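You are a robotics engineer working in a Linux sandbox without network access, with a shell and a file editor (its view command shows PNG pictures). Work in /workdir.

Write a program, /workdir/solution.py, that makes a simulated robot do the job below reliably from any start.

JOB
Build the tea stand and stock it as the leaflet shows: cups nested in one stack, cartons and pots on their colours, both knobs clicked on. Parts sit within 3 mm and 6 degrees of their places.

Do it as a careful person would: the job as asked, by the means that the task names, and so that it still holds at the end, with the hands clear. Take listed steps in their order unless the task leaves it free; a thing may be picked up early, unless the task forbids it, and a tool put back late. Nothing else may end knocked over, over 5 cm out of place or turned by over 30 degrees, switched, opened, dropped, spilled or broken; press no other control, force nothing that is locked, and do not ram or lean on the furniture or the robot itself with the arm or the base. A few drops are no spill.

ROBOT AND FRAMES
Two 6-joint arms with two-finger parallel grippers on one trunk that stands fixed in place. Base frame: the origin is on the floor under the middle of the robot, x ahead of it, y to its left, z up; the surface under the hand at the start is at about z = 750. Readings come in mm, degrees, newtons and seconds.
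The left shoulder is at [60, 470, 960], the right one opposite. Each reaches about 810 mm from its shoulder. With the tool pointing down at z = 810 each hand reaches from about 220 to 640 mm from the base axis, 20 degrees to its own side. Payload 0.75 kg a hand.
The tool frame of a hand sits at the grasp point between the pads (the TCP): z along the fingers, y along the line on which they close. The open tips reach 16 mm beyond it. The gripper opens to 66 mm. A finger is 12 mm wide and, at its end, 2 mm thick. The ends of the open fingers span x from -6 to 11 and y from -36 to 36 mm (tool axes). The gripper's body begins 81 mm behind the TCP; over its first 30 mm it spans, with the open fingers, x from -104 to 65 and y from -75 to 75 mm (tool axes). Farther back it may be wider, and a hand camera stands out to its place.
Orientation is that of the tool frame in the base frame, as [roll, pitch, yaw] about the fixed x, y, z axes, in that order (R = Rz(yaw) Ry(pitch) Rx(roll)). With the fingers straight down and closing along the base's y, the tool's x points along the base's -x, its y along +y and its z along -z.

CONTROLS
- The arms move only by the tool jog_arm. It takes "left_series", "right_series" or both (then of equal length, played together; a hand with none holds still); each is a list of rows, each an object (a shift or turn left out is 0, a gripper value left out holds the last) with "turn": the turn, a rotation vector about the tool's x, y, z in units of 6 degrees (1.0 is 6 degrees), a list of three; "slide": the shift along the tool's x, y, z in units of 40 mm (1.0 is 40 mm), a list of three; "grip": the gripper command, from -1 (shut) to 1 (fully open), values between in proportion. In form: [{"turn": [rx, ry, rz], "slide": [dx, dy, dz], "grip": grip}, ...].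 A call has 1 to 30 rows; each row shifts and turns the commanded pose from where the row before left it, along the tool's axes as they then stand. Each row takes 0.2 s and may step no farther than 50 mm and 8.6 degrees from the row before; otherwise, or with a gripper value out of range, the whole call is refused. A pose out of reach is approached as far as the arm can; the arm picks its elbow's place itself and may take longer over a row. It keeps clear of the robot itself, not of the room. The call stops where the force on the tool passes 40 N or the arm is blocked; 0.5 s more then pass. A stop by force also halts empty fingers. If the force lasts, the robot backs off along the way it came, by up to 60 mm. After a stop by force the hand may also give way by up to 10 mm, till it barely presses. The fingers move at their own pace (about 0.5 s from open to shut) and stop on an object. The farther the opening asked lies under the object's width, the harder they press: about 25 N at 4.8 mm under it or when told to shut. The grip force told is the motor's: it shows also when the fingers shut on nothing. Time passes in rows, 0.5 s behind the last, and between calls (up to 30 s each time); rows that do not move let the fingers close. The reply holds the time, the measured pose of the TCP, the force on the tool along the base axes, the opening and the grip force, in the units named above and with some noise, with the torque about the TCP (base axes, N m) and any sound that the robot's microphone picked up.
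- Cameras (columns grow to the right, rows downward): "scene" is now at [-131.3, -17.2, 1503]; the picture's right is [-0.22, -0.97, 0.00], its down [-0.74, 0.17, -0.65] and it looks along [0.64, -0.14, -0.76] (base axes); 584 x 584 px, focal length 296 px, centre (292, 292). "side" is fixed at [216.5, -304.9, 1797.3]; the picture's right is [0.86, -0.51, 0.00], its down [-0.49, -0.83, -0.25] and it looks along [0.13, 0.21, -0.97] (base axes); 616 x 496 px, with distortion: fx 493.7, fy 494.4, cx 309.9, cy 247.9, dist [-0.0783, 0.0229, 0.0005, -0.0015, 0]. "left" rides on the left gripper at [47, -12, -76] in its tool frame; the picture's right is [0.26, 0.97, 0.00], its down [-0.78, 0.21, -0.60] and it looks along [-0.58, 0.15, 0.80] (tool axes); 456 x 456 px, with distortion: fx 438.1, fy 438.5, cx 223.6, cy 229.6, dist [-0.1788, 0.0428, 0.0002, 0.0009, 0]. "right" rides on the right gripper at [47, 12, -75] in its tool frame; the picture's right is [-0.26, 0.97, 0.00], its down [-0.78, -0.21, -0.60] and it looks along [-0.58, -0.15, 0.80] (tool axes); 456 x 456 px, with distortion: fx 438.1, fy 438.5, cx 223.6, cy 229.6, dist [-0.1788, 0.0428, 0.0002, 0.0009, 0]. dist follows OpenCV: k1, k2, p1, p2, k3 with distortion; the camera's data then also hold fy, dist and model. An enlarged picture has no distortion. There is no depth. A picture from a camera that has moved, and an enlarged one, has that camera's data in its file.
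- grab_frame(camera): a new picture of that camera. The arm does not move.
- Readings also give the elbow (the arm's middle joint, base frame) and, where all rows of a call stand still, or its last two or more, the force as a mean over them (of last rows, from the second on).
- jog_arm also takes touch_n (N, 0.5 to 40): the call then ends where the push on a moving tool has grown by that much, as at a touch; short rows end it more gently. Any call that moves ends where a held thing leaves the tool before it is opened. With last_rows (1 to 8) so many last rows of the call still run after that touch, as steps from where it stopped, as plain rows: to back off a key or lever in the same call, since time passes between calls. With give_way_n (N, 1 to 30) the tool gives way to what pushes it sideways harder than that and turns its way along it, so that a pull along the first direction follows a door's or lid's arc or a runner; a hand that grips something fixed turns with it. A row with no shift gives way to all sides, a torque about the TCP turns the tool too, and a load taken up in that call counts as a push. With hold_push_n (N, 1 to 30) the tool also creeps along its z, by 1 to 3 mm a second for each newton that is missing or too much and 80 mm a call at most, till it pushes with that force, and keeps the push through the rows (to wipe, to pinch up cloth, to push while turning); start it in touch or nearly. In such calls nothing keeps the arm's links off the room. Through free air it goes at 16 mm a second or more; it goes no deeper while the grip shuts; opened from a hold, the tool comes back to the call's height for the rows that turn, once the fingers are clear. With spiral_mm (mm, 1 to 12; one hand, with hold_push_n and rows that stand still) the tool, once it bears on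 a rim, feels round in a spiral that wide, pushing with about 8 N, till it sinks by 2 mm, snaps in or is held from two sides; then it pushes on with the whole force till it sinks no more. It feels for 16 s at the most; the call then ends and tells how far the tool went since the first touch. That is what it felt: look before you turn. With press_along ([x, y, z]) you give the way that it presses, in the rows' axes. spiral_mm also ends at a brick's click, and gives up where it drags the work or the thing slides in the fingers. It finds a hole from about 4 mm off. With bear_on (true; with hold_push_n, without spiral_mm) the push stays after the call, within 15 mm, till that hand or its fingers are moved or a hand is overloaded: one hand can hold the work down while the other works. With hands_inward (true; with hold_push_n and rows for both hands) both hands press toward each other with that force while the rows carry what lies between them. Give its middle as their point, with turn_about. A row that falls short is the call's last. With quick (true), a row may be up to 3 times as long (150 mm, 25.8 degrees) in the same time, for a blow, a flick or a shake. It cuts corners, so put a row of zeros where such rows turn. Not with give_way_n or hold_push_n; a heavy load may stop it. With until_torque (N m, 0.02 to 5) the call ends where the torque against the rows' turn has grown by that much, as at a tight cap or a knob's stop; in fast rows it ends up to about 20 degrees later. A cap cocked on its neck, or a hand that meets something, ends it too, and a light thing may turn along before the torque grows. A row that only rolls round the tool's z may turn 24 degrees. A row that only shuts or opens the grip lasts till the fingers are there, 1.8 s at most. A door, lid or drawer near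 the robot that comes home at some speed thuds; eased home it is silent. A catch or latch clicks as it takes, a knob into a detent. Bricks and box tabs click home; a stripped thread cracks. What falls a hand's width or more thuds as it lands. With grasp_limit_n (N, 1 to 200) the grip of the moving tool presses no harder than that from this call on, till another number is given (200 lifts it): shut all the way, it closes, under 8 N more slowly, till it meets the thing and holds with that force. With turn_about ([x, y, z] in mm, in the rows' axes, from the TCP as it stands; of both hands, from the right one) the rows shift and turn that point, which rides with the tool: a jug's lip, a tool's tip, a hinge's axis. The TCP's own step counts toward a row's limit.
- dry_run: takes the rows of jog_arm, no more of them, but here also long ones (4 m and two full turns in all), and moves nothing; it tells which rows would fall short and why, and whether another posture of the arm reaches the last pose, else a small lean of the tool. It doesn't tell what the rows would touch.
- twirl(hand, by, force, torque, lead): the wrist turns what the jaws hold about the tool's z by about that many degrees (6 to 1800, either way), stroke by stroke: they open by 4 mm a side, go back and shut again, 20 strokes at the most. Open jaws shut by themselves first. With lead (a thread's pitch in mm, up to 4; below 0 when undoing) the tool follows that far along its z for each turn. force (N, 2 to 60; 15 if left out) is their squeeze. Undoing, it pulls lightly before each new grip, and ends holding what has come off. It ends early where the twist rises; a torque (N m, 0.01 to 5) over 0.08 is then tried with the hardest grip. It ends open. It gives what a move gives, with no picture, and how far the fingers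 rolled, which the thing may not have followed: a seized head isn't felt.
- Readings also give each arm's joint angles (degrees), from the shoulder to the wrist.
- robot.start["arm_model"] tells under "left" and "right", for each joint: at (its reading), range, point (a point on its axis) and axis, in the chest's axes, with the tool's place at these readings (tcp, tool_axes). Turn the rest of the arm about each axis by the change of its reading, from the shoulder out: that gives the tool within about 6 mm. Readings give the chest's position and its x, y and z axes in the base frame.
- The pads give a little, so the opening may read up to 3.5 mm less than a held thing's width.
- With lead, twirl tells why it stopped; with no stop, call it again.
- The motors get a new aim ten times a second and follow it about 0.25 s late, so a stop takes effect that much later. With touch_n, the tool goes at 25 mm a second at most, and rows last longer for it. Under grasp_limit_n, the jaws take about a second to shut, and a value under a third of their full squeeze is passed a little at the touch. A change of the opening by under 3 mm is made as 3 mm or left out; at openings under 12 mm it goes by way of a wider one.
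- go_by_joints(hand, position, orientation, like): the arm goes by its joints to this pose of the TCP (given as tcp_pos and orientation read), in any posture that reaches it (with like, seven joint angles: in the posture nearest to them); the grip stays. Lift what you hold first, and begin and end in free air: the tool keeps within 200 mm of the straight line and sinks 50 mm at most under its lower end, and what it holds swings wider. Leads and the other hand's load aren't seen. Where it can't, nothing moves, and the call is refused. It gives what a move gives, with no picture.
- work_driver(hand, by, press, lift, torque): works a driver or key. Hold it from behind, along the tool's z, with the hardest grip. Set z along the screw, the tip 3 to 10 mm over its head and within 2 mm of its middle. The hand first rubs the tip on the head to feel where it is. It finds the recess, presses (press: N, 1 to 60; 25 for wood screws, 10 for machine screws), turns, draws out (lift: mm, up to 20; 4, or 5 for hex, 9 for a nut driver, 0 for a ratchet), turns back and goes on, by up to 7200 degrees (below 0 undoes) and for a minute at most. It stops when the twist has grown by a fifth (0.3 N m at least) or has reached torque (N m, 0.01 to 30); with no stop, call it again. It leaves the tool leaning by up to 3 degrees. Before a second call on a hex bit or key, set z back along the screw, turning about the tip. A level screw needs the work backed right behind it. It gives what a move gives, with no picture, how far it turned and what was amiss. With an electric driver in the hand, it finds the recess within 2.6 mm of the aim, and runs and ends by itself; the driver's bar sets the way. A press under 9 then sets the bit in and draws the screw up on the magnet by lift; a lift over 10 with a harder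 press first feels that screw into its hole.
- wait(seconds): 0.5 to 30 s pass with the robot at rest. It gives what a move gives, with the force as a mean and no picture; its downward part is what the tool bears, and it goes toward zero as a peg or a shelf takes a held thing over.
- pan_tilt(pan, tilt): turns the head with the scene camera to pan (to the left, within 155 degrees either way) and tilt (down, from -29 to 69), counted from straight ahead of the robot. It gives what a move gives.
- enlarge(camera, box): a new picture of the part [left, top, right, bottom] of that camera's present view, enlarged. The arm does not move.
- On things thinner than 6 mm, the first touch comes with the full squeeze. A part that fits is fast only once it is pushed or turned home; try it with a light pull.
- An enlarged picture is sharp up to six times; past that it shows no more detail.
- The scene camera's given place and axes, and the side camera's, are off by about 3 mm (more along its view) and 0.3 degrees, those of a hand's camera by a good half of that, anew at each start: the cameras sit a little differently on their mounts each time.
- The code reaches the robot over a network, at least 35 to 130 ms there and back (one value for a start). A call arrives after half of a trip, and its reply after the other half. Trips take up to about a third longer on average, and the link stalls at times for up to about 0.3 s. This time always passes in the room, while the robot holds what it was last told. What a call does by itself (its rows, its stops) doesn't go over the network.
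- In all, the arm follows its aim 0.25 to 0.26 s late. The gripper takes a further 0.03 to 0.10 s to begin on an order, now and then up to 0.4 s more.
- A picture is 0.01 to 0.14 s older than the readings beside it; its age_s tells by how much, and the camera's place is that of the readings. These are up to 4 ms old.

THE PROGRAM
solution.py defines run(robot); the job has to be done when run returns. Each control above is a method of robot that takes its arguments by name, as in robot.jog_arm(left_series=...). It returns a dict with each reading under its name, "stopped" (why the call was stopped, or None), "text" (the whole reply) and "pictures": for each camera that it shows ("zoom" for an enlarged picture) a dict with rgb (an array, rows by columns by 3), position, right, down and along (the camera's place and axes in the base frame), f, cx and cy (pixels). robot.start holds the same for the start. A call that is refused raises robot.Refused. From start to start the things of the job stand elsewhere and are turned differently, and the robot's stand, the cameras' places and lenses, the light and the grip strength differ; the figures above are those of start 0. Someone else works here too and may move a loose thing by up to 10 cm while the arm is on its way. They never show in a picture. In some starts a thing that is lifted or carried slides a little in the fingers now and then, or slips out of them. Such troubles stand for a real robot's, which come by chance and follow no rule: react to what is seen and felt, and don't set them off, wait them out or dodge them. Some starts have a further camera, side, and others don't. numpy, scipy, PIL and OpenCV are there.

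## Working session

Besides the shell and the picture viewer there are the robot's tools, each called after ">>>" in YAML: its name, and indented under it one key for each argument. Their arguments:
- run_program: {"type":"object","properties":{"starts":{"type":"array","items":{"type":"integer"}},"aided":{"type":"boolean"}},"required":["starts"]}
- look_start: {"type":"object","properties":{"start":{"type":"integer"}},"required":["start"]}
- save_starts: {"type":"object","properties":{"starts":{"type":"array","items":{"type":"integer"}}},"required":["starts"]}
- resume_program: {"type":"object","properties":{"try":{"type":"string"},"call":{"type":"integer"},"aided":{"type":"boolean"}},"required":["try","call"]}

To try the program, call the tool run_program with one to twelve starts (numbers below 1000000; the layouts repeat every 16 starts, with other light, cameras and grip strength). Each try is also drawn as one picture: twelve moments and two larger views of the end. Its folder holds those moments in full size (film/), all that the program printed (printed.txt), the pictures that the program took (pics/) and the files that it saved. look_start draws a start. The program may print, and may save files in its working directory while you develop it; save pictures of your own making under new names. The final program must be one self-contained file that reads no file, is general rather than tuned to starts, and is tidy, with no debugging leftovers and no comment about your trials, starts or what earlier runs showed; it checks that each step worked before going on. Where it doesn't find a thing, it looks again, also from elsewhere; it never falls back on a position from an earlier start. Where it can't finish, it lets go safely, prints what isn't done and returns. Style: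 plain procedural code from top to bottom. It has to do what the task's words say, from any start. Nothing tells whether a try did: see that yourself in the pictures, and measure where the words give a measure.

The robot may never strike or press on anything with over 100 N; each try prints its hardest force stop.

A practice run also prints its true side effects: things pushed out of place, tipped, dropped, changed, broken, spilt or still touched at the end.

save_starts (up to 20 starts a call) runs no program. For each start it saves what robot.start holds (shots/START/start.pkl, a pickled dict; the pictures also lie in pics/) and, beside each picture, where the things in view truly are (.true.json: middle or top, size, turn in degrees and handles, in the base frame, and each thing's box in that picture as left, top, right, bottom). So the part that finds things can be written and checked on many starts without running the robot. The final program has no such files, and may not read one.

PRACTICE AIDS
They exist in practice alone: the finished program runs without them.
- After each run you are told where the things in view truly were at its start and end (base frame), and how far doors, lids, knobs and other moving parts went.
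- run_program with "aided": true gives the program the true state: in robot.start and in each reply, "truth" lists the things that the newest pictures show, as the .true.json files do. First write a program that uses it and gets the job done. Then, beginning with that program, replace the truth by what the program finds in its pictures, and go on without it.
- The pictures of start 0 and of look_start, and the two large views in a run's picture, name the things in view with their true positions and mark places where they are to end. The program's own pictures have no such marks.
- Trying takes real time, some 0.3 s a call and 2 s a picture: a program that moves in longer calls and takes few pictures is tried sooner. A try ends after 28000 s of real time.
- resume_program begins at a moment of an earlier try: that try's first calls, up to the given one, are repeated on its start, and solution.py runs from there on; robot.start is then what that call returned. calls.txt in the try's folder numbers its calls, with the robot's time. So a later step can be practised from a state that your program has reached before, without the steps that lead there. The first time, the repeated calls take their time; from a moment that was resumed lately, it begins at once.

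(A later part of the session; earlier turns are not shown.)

```bash
cd /workdir; cat src/00_head.py src/10_geometry.py src/20_parts.py
```

```text
"""Builds the tea stand of the leaflet and stocks it."""
import itertools

import cv2
import numpy as np
from numpy.linalg import norm
from scipy.spatial import ConvexHull

EDGE_STEP = 1.5          # mm between the points that stand for an edge
ROUND_EDGE = 500         # edges numbered from here on are outlines of round faces
DARK = 6.0               # added to pixel values before their logarithm is taken
CELL = 4                 # pixels along the side of a cell in the search for things
UP = np.array([0.0, 0.0, 1.0])
SAG = 3.0                # mm that the tool hangs below its aim
TOOL_PLAY = np.array([0.35, 0.35, 0.35, 0.1, 0.1, 0.1])       # what the arm's model leaves unexplained
LOW_JOINTS = np.array([-160, -85, 19, -165, 14, -166])
HIGH_JOINTS = np.array([160, 78, 150, 165, 120, 166])
RELIEF_CORNER, RELIEF_PITCH, RELIEF_CELLS = np.array([100.0, -800.0]), 1.5, (600, 1068)
MARGINS = np.array([1.5, 4.5, 9.0, 18.0])
SAFE_HEIGHT = 25.0       # mm that the hand and its load keep above all things on their way
PAD = np.array([2.5, 0.0, 8.0])                        # the middle of the pads' ends, in the tool's axes
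HOVER = 26.0             # mm above the first touch from which the hand comes down
RELEASE = 10.0           # mm by which the fingers open to let go
SLACK_UP, SLACK_DOWN = -7.0, 5.5       # mm that the tool stays above its aim after rising and after sinking
FRICTION = np.array([0, 1.0, 0.85, 0, 0.25, 0])       # degrees that a joint's aim turns back before the joint follows
AGILITY = np.array([0.002, 0.1, 0.002, 1, 1, 1])      # how readily each joint takes on a fine correction
PECKS = ((0, 0), (0, 0), (0, 0.7), (0.7, -0.4), (-0.7, -0.4), (0, 0), (0, -1.1), (1.1, 0.6), (-1.1, 0.6), (0, 0))
STIFFNESS = np.array([80, 80, 80, 10, 10, 10])       # N m for each radian by which a joint is off its aim
SQUEEZE = {"cup": 4}     # N, for things that give in a full grip
SURVEY_LOOKS = (((250, -120, 400), (80, 0, 20)), ((100, -260, 350), (40, -70, 20)), ((330, -60, 420), (260, -30, 0)))

STATE = {"covariance": np.zeros((0, 0)), "clicks": 0}     # also the robot, its last reply and the scene camera
FRAMES = []                                  # every pose that is estimated
ARMS = {}
THINGS = {}


# ---------------------------------------------------------------- poses (4 x 4 matrices; mm and degrees)

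def pose(position=(0, 0, 0), rotation=None):
    T = np.eye(4)
    T[:3, 3] = position
    if rotation is not None:
        T[:3, :3] = rotation
    return T


def turn(vector):
    """Rotation matrix of a rotation vector."""
    return cv2.Rodrigues(np.radians(np.asarray(vector, float)))[0]


def turn_vector(R):
    sine = np.array([R[2, 1] - R[1, 2], R[0, 2] - R[2, 0], R[1, 0] - R[0, 1]]) / 2
    size, cosine = norm(sine), (np.trace(R) - 1) / 2
    if size < 1e-4:
        return np.degrees(sine if cosine > 0 else cv2.Rodrigues(np.ascontiguousarray(R))[0].ravel())
    return np.degrees(sine / size * np.arctan2(size, cosine))


def step(change):
    """Pose of six numbers: a shift and a rotation vector."""
    return pose(change[:3], turn(change[3:]))


def difference(A, B):
    """The six numbers that lead from pose A to pose B, in A's axes."""
    D = inverse(A) @ B
    return np.r_[D[:3, 3], turn_vector(D[:3, :3])]


def inverse(T):
    return pose(-T[:3, :3].T @ T[:3, 3], T[:3, :3].T)


def apply(T, points):
    return np.asarray(points, float) @ T[:3, :3].T + T[:3, 3]


def flat(x, y, z, yaw=0.0):
    return pose((x, y, z), turn((0, 0, yaw)))


def shifted(T, by):
    return pose(T[:3, 3] + by, T[:3, :3])


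def unit(v):
    v = np.asarray(v, float)
    return v / np.maximum(norm(v, axis=-1, keepdims=True), 1e-12)


def yaw_of(T):
    return np.degrees(np.arctan2(T[1, 0], T[0, 0]))


def tilt_of(T):
    return np.degrees(np.arccos(np.clip(T[2, 2], -1, 1)))


def nearest_rotation(axes):
    u, _, v = np.linalg.svd(np.array(axes, float).T)
    return u @ v


def tool_pose(position, along, x_toward):
    z = unit(along)
    x = unit(np.asarray(x_toward, float) - z * np.dot(x_toward, z))
    return pose(position, np.c_[x, np.cross(z, x), z])


# ---------------------------------------------------------------- convex solids, from which all shapes are made

def hull(corners, colour=None, lines=(), holes=()):
    """A convex solid. One without a colour only hides what is behind it."""
    corners = np.asarray(corners, float)
    planes = np.unique(np.round(ConvexHull(corners).equations, 5), axis=0)
    return dict(normals=planes[:, :3], offsets=-planes[:, 3], cone=None, corners=corners,
                colour=colour, lines=list(lines), rings=[], holes=list(holes))


def prism(outline, y0, y1, colour=None, holes=()):
    """A convex outline in x and z, drawn out along y."""
    front, back = ([(x, y, z) for x, z in outline] for y in (y0, y1))
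    lines = list(zip(front, back)) + [(side[i - 1], side[i]) for side in (front, back) for i in range(len(side))]
    return hull(front + back, colour, lines, holes)


def block(x, y, z, colour=None, holes=()):
    return prism([(x[0], z[0]), (x[1], z[0]), (x[1], z[1]), (x[0], z[1])], y[0], y[1], colour, holes)


def drum(x, y, z, radii, colour=None, holes=()):
    """An upright cylinder or cone, with one radius for each of its two heights."""
    slope = (radii[1] - radii[0]) / (z[1] - z[0])
    corners = [(x + r * np.cos(a), y + r * np.sin(a), h) for r, h in zip(radii, z) for a in np.arange(12) * np.pi / 6]
    return dict(normals=np.array([[0, 0, -1.0], [0, 0, 1.0]]), offsets=np.array([-z[0], z[1]], float),
                cone=(x, y, radii[0] - slope * z[0], slope), corners=np.array(corners), colour=colour,
                lines=[], rings=[(x, y, h, r) for h, r in zip(z, radii)], holes=list(holes))


def shape(solids):
    """Several solids as one body, with points along all their edges."""
    points, tangents, edges = [np.zeros((0, 3))], [np.zeros((0, 3))], [np.zeros(0, int)]
    for piece in [p for s in solids for p in [s] + s["holes"] if p["colour"] is not None]:
        for a, b in piece["lines"]:
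            span = np.subtract(b, a)
            count = int(norm(span) / EDGE_STEP)
            if count > 1:
                points.append(a + np.outer((np.arange(count) + 0.5) / count, span))
                tangents.append(np.tile(unit(span), (count, 1)))
                edges.append(np.full(count, len(edges)))
        for x, y, z, r in piece["rings"]:
            a = np.linspace(0, 2 * np.pi, 4 * int(np.pi * r / EDGE_STEP / 2), endpoint=False)
            points.append(np.c_[x + r * np.cos(a), y + r * np.sin(a), z + 0 * a])
            tangents.append(np.c_[-np.sin(a), np.cos(a), 0 * a])
            edges.append(np.full(len(a), len(edges)))
    corners = np.vstack([s["corners"] for s in solids])
    low, high = corners.min(0), corners.max(0)
    return dict(solids=solids, points=np.vstack(points), tangents=np.vstack(tangents), edges=np.concatenate(edges),
                corners=corners, low=low, high=high, middle=(low + high) / 2, radius=norm(high - low) / 2 + 2)


def crossing(solid, origin, rays):
    """Where rays enter and leave a convex solid, and by which faces (-1: the round one)."""
    rate = solid["normals"] @ rays.T
    rate[rate == 0] = 1e-12
    t = (solid["offsets"] - solid["normals"] @ origin)[:, None] / rate
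    entering, leaving = np.where(rate < 0, t, -np.inf), np.where(rate > 0, t, np.inf)
    face_in, face_out = entering.argmax(0), leaving.argmin(0)
    t_in, t_out = entering.max(0), leaving.min(0)
    if solid["cone"]:
        x, y, radius, slope = solid["cone"]
        start = np.array([origin[0] - x, origin[1] - y, radius + slope * origin[2]])
        way, sign = rays * (1, 1, slope), np.array([1, 1, -1])
        a, b, c = way ** 2 @ sign + 1e-12, way @ (start * sign), start ** 2 @ sign
        root = np.sqrt(np.maximum(b * b - a * c, 0))
        first, second = (-b - root) / a, (-b + root) / a
        first = np.where((a < 0) & (way[:, 2] < 0), -np.inf, np.where(b * b < a * c, np.inf, first))
        second = np.where((a < 0) & (way[:, 2] > 0), np.inf, second)
        face_in, face_out = np.where(first > t_in, -1, face_in), np.where(second < t_out, -1, face_out)
        t_in, t_out = np.maximum(t_in, first), np.minimum(t_out, second)
    return t_in, t_out, face_in, face_out


def face_normals(solid, faces, points):
    normals = solid["normals"][faces]
    if solid["cone"]:
        x, y, _, slope = solid["cone"]
        around = unit(np.c_[unit(points[:, :2] - (x, y)), np.full(len(points), -slope)])
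        normals = np.where(faces[:, None] < 0, around, normals)
    return normals


def cast(bodies, origin, rays):
    """Distance, body and expected log colour that each unit ray meets. Bodies are (shape, pose) pairs."""
    depth, owner = np.full(len(rays), 1e5), np.full(len(rays), -1)
    colour = np.full((len(rays), 3), np.nan)
    for index, (body, T) in enumerate(bodies):
        centre = apply(T, body["middle"]) - origin
        near = np.flatnonzero(centre @ centre - (rays @ centre) ** 2 < body["radius"] ** 2)
        if not len(near):
            continue
        start, ways = (origin - T[:3, 3]) @ T[:3, :3], rays[near] @ T[:3, :3]
        for solid in body["solids"]:
            t, t_out, face, _ = crossing(solid, start, ways)
            hit = np.flatnonzero((t < t_out) & (t > 0) & (t < depth[near]))
            if not len(hit):
                continue
            t, t_out, way = t[hit], t_out[hit], ways[hit]
            normal = face_normals(solid, face[hit], start + t[:, None] * way)
            paint = np.tile(np.array(solid["colour"] or (np.nan,) * 3, float), (len(hit), 1))
            for hole in solid["holes"]:
                h_in, h_out, _, h_face = crossing(hole, start, way)
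                inside = np.flatnonzero((h_in < t + 0.02) & (t < h_out))
                if len(inside):
                    t[inside] = h_out[inside]
                    normal[inside] = -face_normals(hole, h_face[inside], start + t[inside, None] * way[inside])
                    paint[inside] = hole["colour"] or np.nan
            seen = (t < t_out - 0.02) & (t < depth[near[hit]])
            where = near[hit[seen]]
            depth[where], owner[where] = t[seen], index
            colour[where] = np.log(paint[seen] * (0.62 + 0.38 * normal[seen] @ T[2, :3])[:, None] + DARK)
    return depth, owner, colour


def distance_to(body, T, points):
    """How far the points are from a body, at least; below zero inside. Holes count as filled."""
    local = (points - T[:3, 3]) @ T[:3, :3]
    best = np.full(len(points), np.inf)
    for solid in body["solids"]:
        beyond = (solid["normals"] @ local.T - solid["offsets"][:, None]).max(0)
        if solid["cone"]:
            x, y, radius, slope = solid["cone"]
            beyond = np.maximum(beyond, np.hypot(local[:, 0] - x, local[:, 1] - y) - radius - slope * local[:, 2])
        best = np.minimum(best, beyond)
    return best



def skin(body, pitch=6.0):
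    """Points all over the surface of a body, by which it is tested against others."""
    if "skin" not in body:
        points = []
        for solid in body["solids"]:
            for a, b, c in solid["corners"][ConvexHull(solid["corners"]).simplices]:
                count = int(max(norm(b - a), norm(c - a), norm(c - b)) / (0.6 * pitch)) + 1
                u, v = np.array(np.triu_indices(count + 1)) / count
                points.append(a + np.outer(u, b - a) + np.outer(1 - v, c - a))
        points = np.vstack(points)
        first = np.unique(np.round(points / pitch), axis=0, return_index=True)[1]
        body["skin"] = np.vstack([body["corners"], points[first]])
    return body["skin"]

# ---------------------------------------------------------------- the kit (origin at the foot, x along the long side)

WALNUT, BIRCH, TEAL, OAK = (74, 51, 35), (106, 90, 58), (38, 59, 60), (101, 93, 69)
GROOVE, RECESS, CUP_BROWN, CUP_WHITE, FINGER_GREY = (32, 20, 12), (53, 37, 26), (54, 38, 23), (135, 135, 128), (17, 17, 18)
PAINT = {"green": (37, 82, 47), "red": (98, 38, 33), "yellow": (127, 105, 29), "white": (120, 122, 120), "black": (22, 25, 27)}
TRAY_Z, TABLE_Z = 755.0, 750.0
DECK, GROOVE_DEPTH, RECESS_DEPTH = 26.0, 8.0, 8.0
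WALL_Y, DIVIDER_X, PANEL_X, CUP_X = 42.0, 45.0, 135.0, -90.0
CUP_PITCH = 8.0
CARTONS, POTS, PLATES = ("green", "red", "yellow"), ("white", "black"), ("divider", "panel")
POCKET_X = {"green": -27.0, "red": 0.0, "yellow": 27.0, "white": 69.6, "black": 110.6}


def base_shape():
    floor = DECK - RECESS_DEPTH
    holes = [block((-150.5, 150.5), (y - 3.25, y + 3.25), (DECK - GROOVE_DEPTH, DECK), GROOVE) for y in (-WALL_Y, WALL_Y)]
    holes.append(drum(CUP_X, 0, (floor, DECK), (24.75, 24.75), RECESS))
    marks = []
    for colour, x in POCKET_X.items():
        if colour in POTS:
            holes.append(drum(x, 0, (floor, DECK), (17.75, 17.75), RECESS))
        else:
            holes.append(block((x - 11.75, x + 11.75), (-28.75, 28.75), (floor, DECK), RECESS))
        radius = 12 if colour in POTS else 9
        marks.append(drum(x, 0, (floor, floor + 0.3), (radius, radius), PAINT[colour]))
    return shape([block((-160, 160), (-60, 60), (12, DECK), WALNUT, holes), block((-158, 158), (-56, 56), (0, 12))] + marks)


def wall_shape():
    ends = [-150] + [x + side * 3.3 for x in (-PANEL_X, -DIVIDER_X, DIVIDER_X, PANEL_X) for side in (-1, 1)] + [150]
    teeth = [prism([(a, 36), (b, 36), (b, 54), (b - 2, 56), (a + 2, 56), (a, 54)], -3, 3, BIRCH)
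             for a, b in zip(ends[::2], ends[1::2])]
    return shape([block((-150, 150), (-3, 3), (0, 36), BIRCH)] + teeth)


def cross_plate(half_outline, more=()):
    """A plate with two slots from below, which straddle the long walls."""
    outline = half_outline + [(-x, z) for x, z in half_outline[::-1]]
    ends = [-58, -WALL_Y - 3.3, -WALL_Y + 3.3, WALL_Y - 3.3, WALL_Y + 3.3, 58]
    legs = [prism([(a + 1.5, 0), (b - 1.5, 0), (b, 1.5), (b, 24.5), (a, 24.5), (a, 1.5)], -3, 3, BIRCH)
            for a, b in zip(ends[::2], ends[1::2])]
    return shape([prism([(-58, 24.5), (58, 24.5)] + outline, -3, 3, BIRCH)] + legs + list(more))


def tray_shape():
    """The tray with its holders, the table and the leaflet, seen from where the base lies when it is delivered."""
    solids = [block((-368, 368), (-185, 125), (-5, 0), TEAL), block((-650, 650), (-215, 520), (-30, -5), OAK)]
    solids += [block((x - 8, x + 8), (y - 8.5, y + 8.5), (0, 10)) for x in (-110, 110) for y in (-93, -146)]
    solids += [block((x - 9.5, x + 9.5), (21, 81), (0, 12)) for x in (205, 245, 285, 325)]
    solids += [block((x - 4, x + 4), (88, 118), (0, 16)) for x in (-90, 90)]
    solids += [block((x - 4, x + 4), (-190, 130), (-5, 5)) for x in (-368, 368)]
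    solids += [block((-372, 372), (y - 4, y + 4), (-5, 5)) for y in (-186, 126)]
    solids.append(hull([(x, y, z) for x in (-245, 195) for y, z in ((195, -5), (400, -5), (335, 265))]))
    for solid in solids:
        solid["lines"] = []
    return shape(solids)


SHAPES = {
    "base": base_shape(),
    "wall": wall_shape(),
    "tray": tray_shape(),
    "divider": cross_plate([(58, 60), (52, 66)]),
    "panel": cross_plate([(58, 60), (20, 131), (14, 135)], [drum(0, 0, (135, 157), (3, 3), WALNUT)]),
    "rail": shape([block((-155, 155), (-12, 12), (0, 10), WALNUT,
                         [drum(x, 0, (0, 10), (4, 4), GROOVE) for x in (-PANEL_X, PANEL_X)])]),
    "cup": shape([drum(0, 0, (0, 60), (22.5, 29.6), CUP_BROWN, [drum(0, 0, (4, 60), (22.5, 28.9))]),
                  drum(0, 0, (60, 61.8), (30.7, 30.7), CUP_WHITE, [drum(0, 0, (60, 61.8), (28.9, 28.9))])]),
    "knob": shape([drum(0, 0, (0, 15.5), (9.9, 9.9), PAINT["red"]), drum(0, 0, (15.5, 20), (9.9, 7), PAINT["red"])]),
}
for name in CARTONS:
    SHAPES[name] = shape([block((-28, 28), (-11, 11), (0, 78), PAINT[name])])
for name in POTS:
    SHAPES[name] = shape([drum(0, 0, (0, 70), (17, 17), PAINT[name], [drum(0, 0, (3, 70), (15.3, 15.3))]),
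                          drum(0, 0, (70, 100), (13.5, 16))])
for name, body in SHAPES.items():
    body["round"] = name in ("cup", "knob") + POTS
    body["height"] = 70 if name in POTS else body["high"][2]
    body["colours"] = [solid["colour"] for solid in body["solids"] if solid["colour"]]
SHAPES["black"]["colours"] += [(22, 33, 33), (62, 50, 32)]       # the tray mirrored in it, and its stirrers

# Each part by name, with its kind and, if it comes in a holder, its place on the tray.
PARTS = [("base", "base", None), ("near wall", "wall", flat(0, -145.7, 0)), ("far wall", "wall", flat(0, -92.8, 0)),
         ("first divider", "divider", flat(205.5, 51.1, 0, 90)), ("second divider", "divider", flat(245.5, 51.1, 0, 90)),
         ("first panel", "panel", flat(285.5, 51.1, 0, 90)), ("second panel", "panel", flat(325.5, 51.1, 0, 90)),
         ("rail", "rail", flat(0, 103, 16))]
PARTS += [(colour + " carton", colour, None) for colour in CARTONS]
PARTS += [("cup %d" % number, "cup", None) for number in range(1, 6)]
PARTS += [(colour + " pot", colour, None) for colour in POTS]
PARTS += [("knob %d" % number, "knob", None) for number in (1, 2)]


def finger_shape(side):
    """A finger, from its inner face at the tip. Only the edges that the hand's camera sees are marked."""
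    def section(z, x, y):
        return [(a, side * b, z) for a in x for b in y]

    tip, waist = section(15.27, (-1.67, 8.08), (0, 2.5)), section(-20.7, (-14.47, 15.42), (3.53, 17.68))
    lines = [(tip[0], waist[0]), (tip[3], waist[3]), (tip[0], tip[2])]
    return shape([hull(tip + waist, FINGER_GREY, lines),
                  hull(waist + section(-60, (-28, 29), (5, 30)) + section(-75, (-20, 20), (5, 28)))])


def palm_shape(side):
    """The gripper behind its fingers, with the cameras on it and the wrist."""
    rail = [(x, y, z) for z in (-72, -103) for sx in (-1, 1) for sy in (-1, 1) for x, y in ((33 * sx, 45 * sy), (20 * sx, 76 * sy))]
    return shape([hull(rail), block((33, 68), sorted((-side * 2, -side * 22)), (-100, -74)),
                  block((-107, -33), (-26, 26), (-140, -92)), block((-33, 33), (-33, 33), (-225, -103))])


FINGER_SHAPES = [finger_shape(side) for side in (1, -1)]
FOREARM = shape([block((-25, 25), (-48, 48), (-70, 22)), block((-26, 26), (-30, 30), (-320, -70))])
UPPER_ARM = shape([block((-70, 35), (-55, 55), (-40, 330))])
```

```bash
cd /workdir; cat src/30_vision.py src/40_arm.py
```

```text
# ---------------------------------------------------------------- cameras

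def project(picture, X):
    """Pixels of points that are given in the camera's axes."""
    x, y = X[:, 0] / X[:, 2], X[:, 1] / X[:, 2]
    if "dist" in picture:
        k1, k2, p1, p2, k3 = picture["dist"]
        r2 = np.minimum(x * x + y * y, 1.5)
        gain = 1 + r2 * (k1 + r2 * (k2 + r2 * k3))
        x, y = x * gain + 2 * p1 * x * y + p2 * (r2 + 2 * x * x), y * gain + p1 * (r2 + 2 * y * y) + 2 * p2 * x * y
    return np.c_[picture["f"] * x + picture["cx"], picture.get("fy", picture["f"]) * y + picture["cy"]]


def sight(picture, pixels):
    """Unit rays through pixels, in the camera's axes."""
    focal = np.array([picture["f"], picture.get("fy", picture["f"])])
    rays = np.c_[(pixels - (picture["cx"], picture["cy"])) / focal, np.ones(len(pixels))]
    for _ in range(6 if "dist" in picture else 0):
        rays[:, :2] += (pixels - project(picture, rays)) / focal
    return unit(rays)


def stated_pose(picture):
    return pose(picture["position"], nearest_rotation([picture["right"], picture["down"], picture["along"]]))


def in_picture(picture, pixels, border=0):
    height, width = picture["rgb"].shape[:2]
    return np.all((pixels > border) & (pixels < (width - border, height - border)), axis=-1)


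def read_pixels(image, pixels):
    where = np.ascontiguousarray(pixels - 0.5, np.float32)
    return cv2.remap(image, where, None, cv2.INTER_LINEAR, borderMode=cv2.BORDER_REPLICATE)


# ---------------------------------------------------------------- what is believed about poses
# A frame is a dict with a pose "T", given in the frame that it rides "on" or in the world. All estimated frames
# share one covariance, in which each has a slot of six numbers. A thing is a frame with a "shape".

def frame(T, on=None, sigmas=None, **more):
    f = dict(T=np.array(T, float), on=on, slot=None, **more)
    if sigmas is not None:
        size = len(STATE["covariance"])
        STATE["covariance"] = np.pad(STATE["covariance"], (0, 6))
        f.update(slot=np.arange(size, size + 6), gear=np.eye(6), total=np.zeros(6))
        FRAMES.append(f)
        loosen(f, sigmas)
    return f


def loosen(f, sigmas, keep=1.0):
    """Adds doubt to a frame's pose, keeping the given share of its former error."""
    covariance, slot = STATE["covariance"], f["slot"]
    covariance[slot] *= keep
    covariance[:, slot] *= keep
    covariance[slot, slot] += np.square(sigmas)


def put(f, T, on, sigmas):
    """Starts a frame anew at a pose in the world."""
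    f.update(T=inverse(where(on)) @ T, on=on)
    loosen(f, sigmas, keep=0)


def where(f):
    return np.eye(4) if f is None else where(f["on"]) @ f["T"]


def carriers(f):
    """The estimated frames whose poses move this one, by their slots."""
    found = {} if f["on"] is None else carriers(f["on"])
    return found if f["slot"] is None else {**found, f["slot"][0]: f}


def nudge(change):
    for f in FRAMES:
        f["T"] = f["T"] @ step(f["gear"] @ change[f["slot"]])
        f["total"] = f["total"] + change[f["slot"]]


def remember():
    return STATE["covariance"].copy(), [dict(f) for f in FRAMES]


def restore(memory):
    STATE["covariance"] = memory[0].copy()
    for f, saved in zip(FRAMES, memory[1]):
        f.update(saved)


def motion(f, against, P):
    """How points of a frame move against another, in world axes, with the slots that matter."""
    mine, others = carriers(f), carriers(against)
    slots, columns = [], []
    for key in sorted(set(mine) ^ set(others)):
        carrier, sign = (mine[key], 1) if key in mine else (others[key], -1)
        F = where(carrier)
        spin = np.radians(np.cross(F[:3, :3].T[None], (P - F[:3, 3])[:, None])).transpose(0, 2, 1)
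        columns.append(sign * np.concatenate([np.broadcast_to(F[:3, :3], spin.shape), spin], axis=2) @ carrier["gear"])
        slots.append(carrier["slot"])
    return np.concatenate(columns, axis=2), np.concatenate(slots)


def doubt_of(thing, against):
    """The standard error of a thing's corners against another frame."""
    J, slots = motion(thing, against, apply(where(thing), [thing["shape"]["low"], thing["shape"]["high"]]))
    return np.sqrt(np.einsum("nij,jk,nik->", J, STATE["covariance"][np.ix_(slots, slots)], J) / 2)


# ---------------------------------------------------------------- fitting shapes to the edges in pictures
# A view is a picture with the "frame" of its camera and the bodies of the "robot" at that time.
# A group holds the edge points of one thing in one view.

def outline_points(body, eye):
    """Edge points of a body, with the lines along which its round faces turn away from the eye."""
    points, tangents, edges = [body["points"]], [body["tangents"]], [body["edges"]]
    for solid in body["solids"]:
        if solid["cone"] and solid["colour"] is not None:
            x, y, radius, slope = solid["cone"]
            z = np.arange(-solid["offsets"][0] + 1, solid["offsets"][1] - 0.9, EDGE_STEP)
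            cosine = (radius + slope * eye[2]) / max(np.hypot(eye[0] - x, eye[1] - y), 1e-6)
            for side in (-1, 1) if abs(cosine) < 0.95 and len(z) else ():
                a = np.arctan2(eye[1] - y, eye[0] - x) + side * np.arccos(cosine)
                points.append(np.c_[x + (radius + slope * z) * np.cos(a), y + (radius + slope * z) * np.sin(a), z])
                tangents.append(np.tile(unit([slope * np.cos(a), slope * np.sin(a), 1]), (len(z), 1)))
                edges.append(np.full(len(z), ROUND_EDGE + len(edges)))
    return np.vstack(points), np.vstack(tangents), np.concatenate(edges)


def known_things():
    return [t for t in THINGS.values() if t["known"]]


def expected_edges(view, things, spacing=5.0):
    """For each thing, the edge points that this view should show, and the change of colour across each."""
    C, bodies = where(view["frame"]), known_things() + view["robot"]
    found = []
    for thing in things:
        M = inverse(C) @ where(thing)
        points, tangents, edges = outline_points(thing["shape"], inverse(M)[:3, 3])
        X = apply(M, points)
        X[:, 2] = np.maximum(X[:, 2], 1e-3)
        pixels = project(view, X)
        along = project(view, X + 0.1 * tangents @ M[:3, :3].T) - pixels
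        pitch = norm(along, axis=1) * 10 * EDGE_STEP
        run = np.floor(np.cumsum(np.minimum(pitch / spacing, 1)))
        keep = in_picture(view, pixels, 5) & (X[:, 2] > 15) & (np.diff(run, prepend=0) > 0)
        keep &= pitch > 0.25 * EDGE_STEP * view["f"] / X[:, 2]
        if keep.any():
            found.append(dict(view=view, thing=thing, points=points[keep], edges=edges[keep], pixels=pixels[keep],
                              across=unit(along[keep])[:, ::-1] * (1, -1), range=norm(X[keep], axis=1)))
    if not found:
        return []
    pixels, across, reach, edges = (np.concatenate([g[key] for g in found]) for key in ("pixels", "across", "range", "edges"))
    aside = np.maximum(0.4, 0.15 * view["f"] / reach)[:, None] * across
    probes = np.vstack([pixels + k * aside + k * (2.2 * across if abs(k) > 1 else 0) / 2 for k in (-1, 1, -2, 2)])
    depth, owner, colour = cast([(b["shape"], where(b)) for b in bodies], C[:3, 3], sight(view, probes) @ C[:3, :3].T)
    depth, owner, colour = depth.reshape(4, -1), owner.reshape(4, -1), colour.reshape(4, -1, 3)
    index = np.concatenate([np.full(len(g["points"]), [b is g["thing"] for b in bodies].index(True)) for g in found])
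    slack = 1.0 + 3 * norm(aside, axis=1) * reach / view["f"]
    slack = np.where(edges >= ROUND_EDGE, slack + 6, slack)
    real = ((owner[:2] == index) & (abs(depth[:2] - reach) < slack)).any(0) & (depth[:2] > reach - slack - 5).all(0)
    change = colour[1] - colour[0]
    with np.errstate(invalid="ignore"):
        size = norm(change, axis=1)
        real &= (size > 0.25) & (norm(colour[2] - colour[0], axis=1) + norm(colour[3] - colour[1], axis=1) < 0.6 * size)
    start = 0
    for group in found:
        part = slice(start, start + len(group["points"]))
        start = part.stop
        group["change"] = change[part]
        for key in ("points", "edges", "pixels", "across", "range", "change"):
            group[key] = group[key][real[part]]
    return [g for g in found if len(g["points"])]


def locate(group):
    """Sets the pixels of a group's points, and returns how they move with the numbers in its slots."""
    view = group["view"]
    C = where(view["frame"])
    P = apply(where(group["thing"]), group["points"])
    X = (P - C[:3, 3]) @ C[:3, :3]
    group["pixels"] = project(view, X)
    slope = np.stack([project(view, X + 0.01 * axis) - group["pixels"] for axis in C[:3, :3]], axis=2) * 100
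    J, group["slots"] = motion(group["thing"], view["frame"], P)
    return slope @ J


def side_by_side(groups, blocks):
    """One matrix of the groups' blocks, with a column for each slot that any of them has."""
    slots = np.unique(np.concatenate([g["slots"] for g in groups]))
    rows = [np.zeros(block.shape[:-1] + slots.shape) for block in blocks]
    for row, group, block in zip(rows, groups, blocks):
        row[..., np.searchsorted(slots, group["slots"])] = block
    return np.concatenate(rows), slots


def edge_strength(group, pixels, reach, width=1.0):
    """The picture's change of colour of the expected kind, at whole steps of width pixels across each edge point."""
    view, across = group["view"], group["across"]
    if width not in view.setdefault("smooth", {}):
        view["smooth"][width] = cv2.GaussianBlur(view["rgb"].astype(np.float32), (0, 0), 0.7 * width)
    line = pixels[:, None] + width * np.arange(-reach - 1, reach + 2)[None, :, None] * across[:, None]
    along = (across[:, ::-1] * (1, -1))[:, None]
    profile = sum(read_pixels(view["smooth"][width], line + k * along) for k in (-1.5, 0, 1.5)) / 3
    weights = unit(group["change"]) / (profile.mean(1) + DARK)
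    return np.einsum("nsc,nc->ns", profile[:, 2:] - profile[:, :-2], weights) / 2


def find_edges(group, pixels, reach, doubt):
    """For each edge point, how far across it the picture's edge lies, and how clear that edge is (0 to 1)."""
    strength = edge_strength(group, pixels, reach + 1)
    middle, offsets = strength[:, 1:-1], np.arange(-reach, reach + 1)
    peak = (middle >= strength[:, :-2]) & (middle > strength[:, 2:])
    clear = np.clip(middle / (0.03 + 0.08 * norm(group["change"], axis=1))[:, None], 0, 1.5) * peak
    best = (clear * np.exp(-0.5 * (offsets / doubt) ** 2)).argmax(1)
    rows = np.arange(len(best))
    before, at, after = (strength[rows, best + k] for k in range(3))
    fine = np.clip((before - after) / np.minimum(2 * (before - 2 * at + after), -1e-9), -0.5, 0.5)
    return offsets[best] + fine, np.clip((clear[rows, best] - 0.3) / 0.6, 0, 1)


def refine(groups, prior, drift, schedule):
    """Robust least squares on the edges. The drift is the change since the prior. Returns the new covariance."""
    for doubt in schedule:
        blocks, weights, scales = [], [], []
        for group in groups:
            blocks.append(np.einsum("ni,nij->nj", group["across"], locate(group)))
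            miss, clear = find_edges(group, group["pixels"], int(2 * doubt + 1), doubt)
            blur = np.hypot(0.3, group["thing"].get("play", 0.1) * group["view"]["f"] / group["range"])
            crowd = np.bincount(group["edges"])[group["edges"]]
            group.update(miss=miss, good=(clear > 0.3) & (abs(miss) < 0.5 + 2 * blur))
            weights.append(clear / blur ** 2 / (1 + crowd / 5))
            scales.append(np.hypot(0.5 * doubt, blur))
        J, slots = side_by_side(groups, blocks)
        miss, weight, scale = (np.concatenate(a) for a in ([g["miss"] for g in groups], weights, scales))
        stiffness = np.linalg.inv(prior[np.ix_(slots, slots)])
        change = np.zeros(len(slots))
        for _ in range(4):
            w = weight / (1 + ((miss - J @ change) / scale) ** 2) ** 2
            H = (J.T * w) @ J + stiffness
            change = np.linalg.solve(H, J.T @ (w * miss) - stiffness @ drift[slots])
        gain = prior[:, slots] @ stiffness
        total = gain @ (drift[slots] + change)
        nudge(total - drift)
        drift[:] = total
    covariance = prior - gain @ (prior[slots] - np.linalg.solve(H, gain.T))
    return (covariance + covariance.T) / 2


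def search(groups, covariance, drift, rounds=4, count=480):
    """Moves the frames to where the edges agree best, among poses drawn from the covariance, if these differ much."""
    some = slice(None, None, max(1, sum(len(g["points"]) for g in groups) // 260))
    J, slots = side_by_side(groups, [locate(g)[some] for g in groups])
    root = np.linalg.cholesky(covariance[np.ix_(slots, slots)] + 1e-9 * np.eye(len(slots)))
    J = J @ root
    sizes, axes = np.linalg.eigh(np.einsum("nij,nik->jk", J, J) / len(J))
    sizes, axes = np.sqrt(np.maximum(sizes[-6:], 1e-9)), axes[:, -6:]
    if norm(sizes) < 1.5:
        return False
    J = np.split(J @ axes, np.cumsum([len(g["points"][some]) for g in groups])[:-1])
    random = np.random.default_rng(0)
    leaders, jitter = np.zeros((1, 6)), np.ones(6)
    for width in np.geomspace(np.clip(norm(sizes) / 4, 1.5, 7), 1.2, rounds):
        trials = np.repeat(leaders, count // len(leaders), axis=0)
        trials = np.vstack([leaders, trials + random.normal(size=trials.shape) * jitter])
        score = -0.004 * sum(len(slope) for slope in J) * (trials ** 2).sum(1)
        for group, slope in zip(groups, J):
            moved = group["pixels"][some] + np.einsum("nij,hj->hni", slope, trials)
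            gradient = read_pixels(gradients(group["view"], width), moved)
            wanted = (group["across"][some, :, None] * unit(group["change"][some])[:, None]).reshape(-1, 6)
            wanted = wanted / (0.08 + 0.15 * norm(group["change"][some], axis=1, keepdims=True))
            score += np.tanh(np.einsum("hnc,nc->hn", gradient, wanted.astype(np.float32))).sum(1)
        leaders = trials[np.argsort(-score)[:8]]
        jitter = np.minimum(0.6, 0.6 * width / sizes)
    change = covariance[:, slots] @ np.linalg.solve(root.T, axes @ leaders[0])
    nudge(change)
    drift += change
    return True


def gradients(view, width):
    width = round(width * 2) / 2
    if width not in view.setdefault("gradients", {}):
        smooth = cv2.GaussianBlur(np.log(view["rgb"].astype(np.float32) + DARK), (0, 0), width)
        view["gradients"][width] = np.dstack([cv2.Sobel(smooth, -1, *d, scale=width / 8) for d in ((1, 0), (0, 1))])
    return view["gradients"][width]


def fit(views, things):
    """Corrects all frames so that the things' edges lie on the pictures' edges. Well known things come first."""
    prior = covariance = STATE["covariance"]
    drift = np.zeros(len(prior))
    groups = [g for view in views for g in expected_edges(view, things)]
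    steady = [t for t in things if t is THINGS["tray"] or t["slot"] is not None and doubt_of(t, THINGS["tray"]) < 2.5]
    stages = [[g for g in groups if g["view"] is view and any(g["thing"] is t for t in steady)] for view in views]
    stages += [[g for g in groups if g["thing"] is thing] for thing in things if not any(thing is t for t in steady)]
    done = []
    for stage in stages:
        done += stage
        if stage and (search(stage, covariance, drift) or len(done) == len(stage)):
            covariance = refine(done, prior, drift, (2.5, 1.5))
    groups = [g for view in views for g in expected_edges(view, things)]
    if groups:
        STATE["covariance"] = refine(groups, prior, drift, (2.0, 1.3, 1.0, 0.8))
    return groups


def agreement(groups, thing=None, view=None):
    """The share of expected edge points that were found, and their number."""
    good = [g["good"] for g in groups if (thing is None or g["thing"] is thing) and (view is None or g["view"] is view)]
    good = np.concatenate(good + [np.zeros(0, bool)])
    return good.sum() / max(len(good), 1), int(good.sum())


# ---------------------------------------------------------------- the arms' build
# Joint angles here: heading, lean of the upper arm, bend of the elbow, forearm roll, wrist bend, tool roll.
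# The readings are off by what the frames stand, flange (the joints' zeros), tool and camera come to hold.

def set_up_arm(start, hand):
    model = start["arm_model"][hand]
    chest = pose(start["chest position"], nearest_rotation(start["chest axes"]))
    shoulder, elbow, wrist = np.array(model["point"])[[1, 3, 5]]
    tool = chest @ pose(model["tcp"], nearest_rotation(model["tool_axes"]))
    arm = dict(name=hand, side=1 if hand == "left" else -1, shoulder=pose(apply(chest, shoulder)), aim=tool, reading=tool,
               lengths=(norm(elbow - shoulder), norm(wrist - elbow), norm(model["tcp"] - wrist)), held=None, resting=False,
               mount=inverse(tool) @ stated_pose(start["pictures"][hand]))
    arm["stand"] = frame(arm["shoulder"], None, (5, 5, 2, 0.4, 0.4, 0.2))
    arm["flange"] = frame(np.eye(4), arm["stand"], (0.8, 0.8, 0.6, 2.2, 2.2, 2.2))
    arm["tool"] = frame(np.eye(4), arm["flange"], TOOL_PLAY)
    arm["camera"] = frame(arm["mount"], arm["tool"], (1.8, 1.8, 1.8, 0.2, 0.2, 0.2))
    arm["grip"] = frame(np.eye(4), arm["tool"], np.ones(6))
    arm["fingers"] = [frame(np.eye(4), arm["tool"], shape=s, play=0.05) for s in FINGER_SHAPES]
    arm["palm"] = frame(np.eye(4), arm["tool"], shape=palm_shape(arm["side"]))
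    arm["limbs"] = [frame(np.eye(4), arm["stand"], shape=s) for s in (UPPER_ARM, FOREARM)]
    ARMS[hand] = arm


def other(arm):
    return ARMS["right" if arm["name"] == "left" else "left"]


def links(arm, q):
    """Poses of upper arm, forearm, wrist housing, wrist and tool about the shoulder; each has its z along the link."""
    upper_length, fore_length, hand_length = arm["lengths"]
    upper = pose(rotation=turn((0, 0, q[0])) @ turn((0, q[1], 0)))
    fore = upper @ pose((0, 0, upper_length), turn((0, q[2], 0)))
    housing = fore @ pose((0, 0, fore_length), turn((0, 0, q[3])))
    wrist = housing @ pose(rotation=turn((0, q[4], 0)))
    return upper, fore, housing, wrist, wrist @ pose((0, 0, hand_length), turn((0, 0, q[5])))


def solve_joints(arm, T):
    """Joint angles, elbow up, that put the tool at poses about the shoulder, or as near as the stretched arm gets."""
    upper, fore, hand = arm["lengths"]
    x, y, z = np.moveaxis(T[..., :3, 3] - hand * T[..., :3, 2], -1, 0)
    reach, heading = np.sqrt(x * x + y * y + z * z), np.arctan2(y, x)
    bend = np.arccos(np.clip((reach ** 2 - upper ** 2 - fore ** 2) / (2 * upper * fore), -1, 1))
    lean = np.arccos(z / reach) - np.arctan2(fore * np.sin(bend), upper + fore * np.cos(bend))
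    along = np.stack([np.sin(lean + bend) * np.cos(heading), np.sin(lean + bend) * np.sin(heading), np.cos(lean + bend)], -1)
    level = np.stack([-np.sin(heading), np.cos(heading), 0 * heading], -1)
    R = np.stack([np.cross(level, along), level, along], -2) @ T[..., :3, :3]
    wrist = np.arctan2(R[..., 1, 2], R[..., 0, 2]), np.arccos(np.clip(R[..., 2, 2], -1, 1)), np.arctan2(R[..., 2, 1], -R[..., 2, 0])
    return np.degrees(np.stack([heading, lean, bend, *wrist], -1))


def joints_for(arm, T):
    return solve_joints(arm, inverse(arm["stand"]["T"]) @ T)


def tool_at(arm, q):
    return arm["stand"]["T"] @ links(arm, q)[-1]


def strain(arm, q):
    """How awkward postures are; infinite beyond the joints' ranges."""
    reading = q - arm["flange"]["total"]
    room = np.minimum(reading - LOW_JOINTS, HIGH_JOINTS - reading)
    return np.where(room.min(-1) < 0, np.inf, (1 - np.minimum(room / 16, 1)) ** 2 @ (1, 1, 3, 1, 2, 1))


def note_reading(arm, reading):
    """Moves the frames of an arm to a new reading of its tool's pose."""
    moved = difference(arm["reading"], reading)
    keep = np.exp(-norm(moved[:3]) / 250 - norm(moved[3:]) / 50 - 0.005)
    arm["tool"]["T"] = step(keep * difference(np.eye(4), arm["tool"]["T"]))
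    loosen(arm["tool"], TOOL_PLAY * np.sqrt(1 - keep ** 2), keep)
    arm["reading"] = reading
    arm["q"] = solve_joints(arm, inverse(arm["shoulder"]) @ reading) + arm["flange"]["total"]
    upper, _, housing, _, tool = links(arm, arm["q"])
    gear = [100 * difference(tool, links(arm, arm["q"] + 0.01 * joint)[-1]) for joint in np.eye(6)]
    arm["flange"].update(T=tool, gear=np.transpose(gear))
    arm["limbs"][0]["T"], arm["limbs"][1]["T"] = upper, housing


def note_reply(reply):
    STATE["reply"] = reply
    STATE["clicks"] += "click" in reply["text"].lower()
    for hand, arm in ARMS.items():
        roll, pitch, yaw = reply[hand + "_orientation"]
        note_reading(arm, pose(reply[hand + "_tcp_pos"], turn((0, 0, yaw)) @ turn((0, pitch, 0)) @ turn((roll, 0, 0))))
        arm["opening"] = reply[hand + "_gripper_width"]
        for finger, side in zip(arm["fingers"], (1, -1)):
            finger["T"] = pose((0, side * arm["opening"] / 2, 0))


def bodies_of(arm):
    return arm["fingers"] + [arm["palm"]] + arm["limbs"]


# ---------------------------------------------------------------- moving

def jog(arm, aims, stride=30.0, **options):
    """Leads the commanded pose through the aims. Returns why it was stopped, or None."""
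    rows = []
    for A, B in zip([arm["aim"]] + aims, aims):
        shift, spin = B[:3, 3] - A[:3, 3], difference(A, B)[3:]
        count = max(1, int(np.ceil(max(norm(shift), 4.5 * norm(spin)) / stride)))
        for i in range(count):
            axes = A[:3, :3] @ turn(spin * i / count)
            rows.append({"slide": (shift @ axes / count / 40).tolist(), "turn": (spin / count / 6).tolist()})
    arm["aim"] = aims[-1]
    for first in range(0, len(rows), 30):
        reply = STATE["robot"].jog_arm(**{arm["name"] + "_series": rows[first:first + 30]}, **options)
        note_reply(reply)
        if reply["stopped"]:
            arm["aim"] = arm["reading"]
            return reply["stopped"]
    return None


def aim_for(arm, q):
    return arm["shoulder"] @ links(arm, q - arm["flange"]["total"])[-1]


def turn_joints(arm, by, stride=14.0):
    """Moves the aim by as much as turns the joints by these angles."""
    q = solve_joints(arm, inverse(arm["shoulder"]) @ arm["aim"])
    return jog(arm, [arm["shoulder"] @ links(arm, q + by)[-1]], stride)


def joints_toward(arm, goal):
    return joints_for(arm, goal) - joints_for(arm, where(arm["tool"]))


def set_opening(arm, opening, **options):
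    rows = [{"grip": float(np.clip(opening / 33 - 1, -1, 1))}]
    note_reply(STATE["robot"].jog_arm(**{arm["name"] + "_series": rows}, **options))
```

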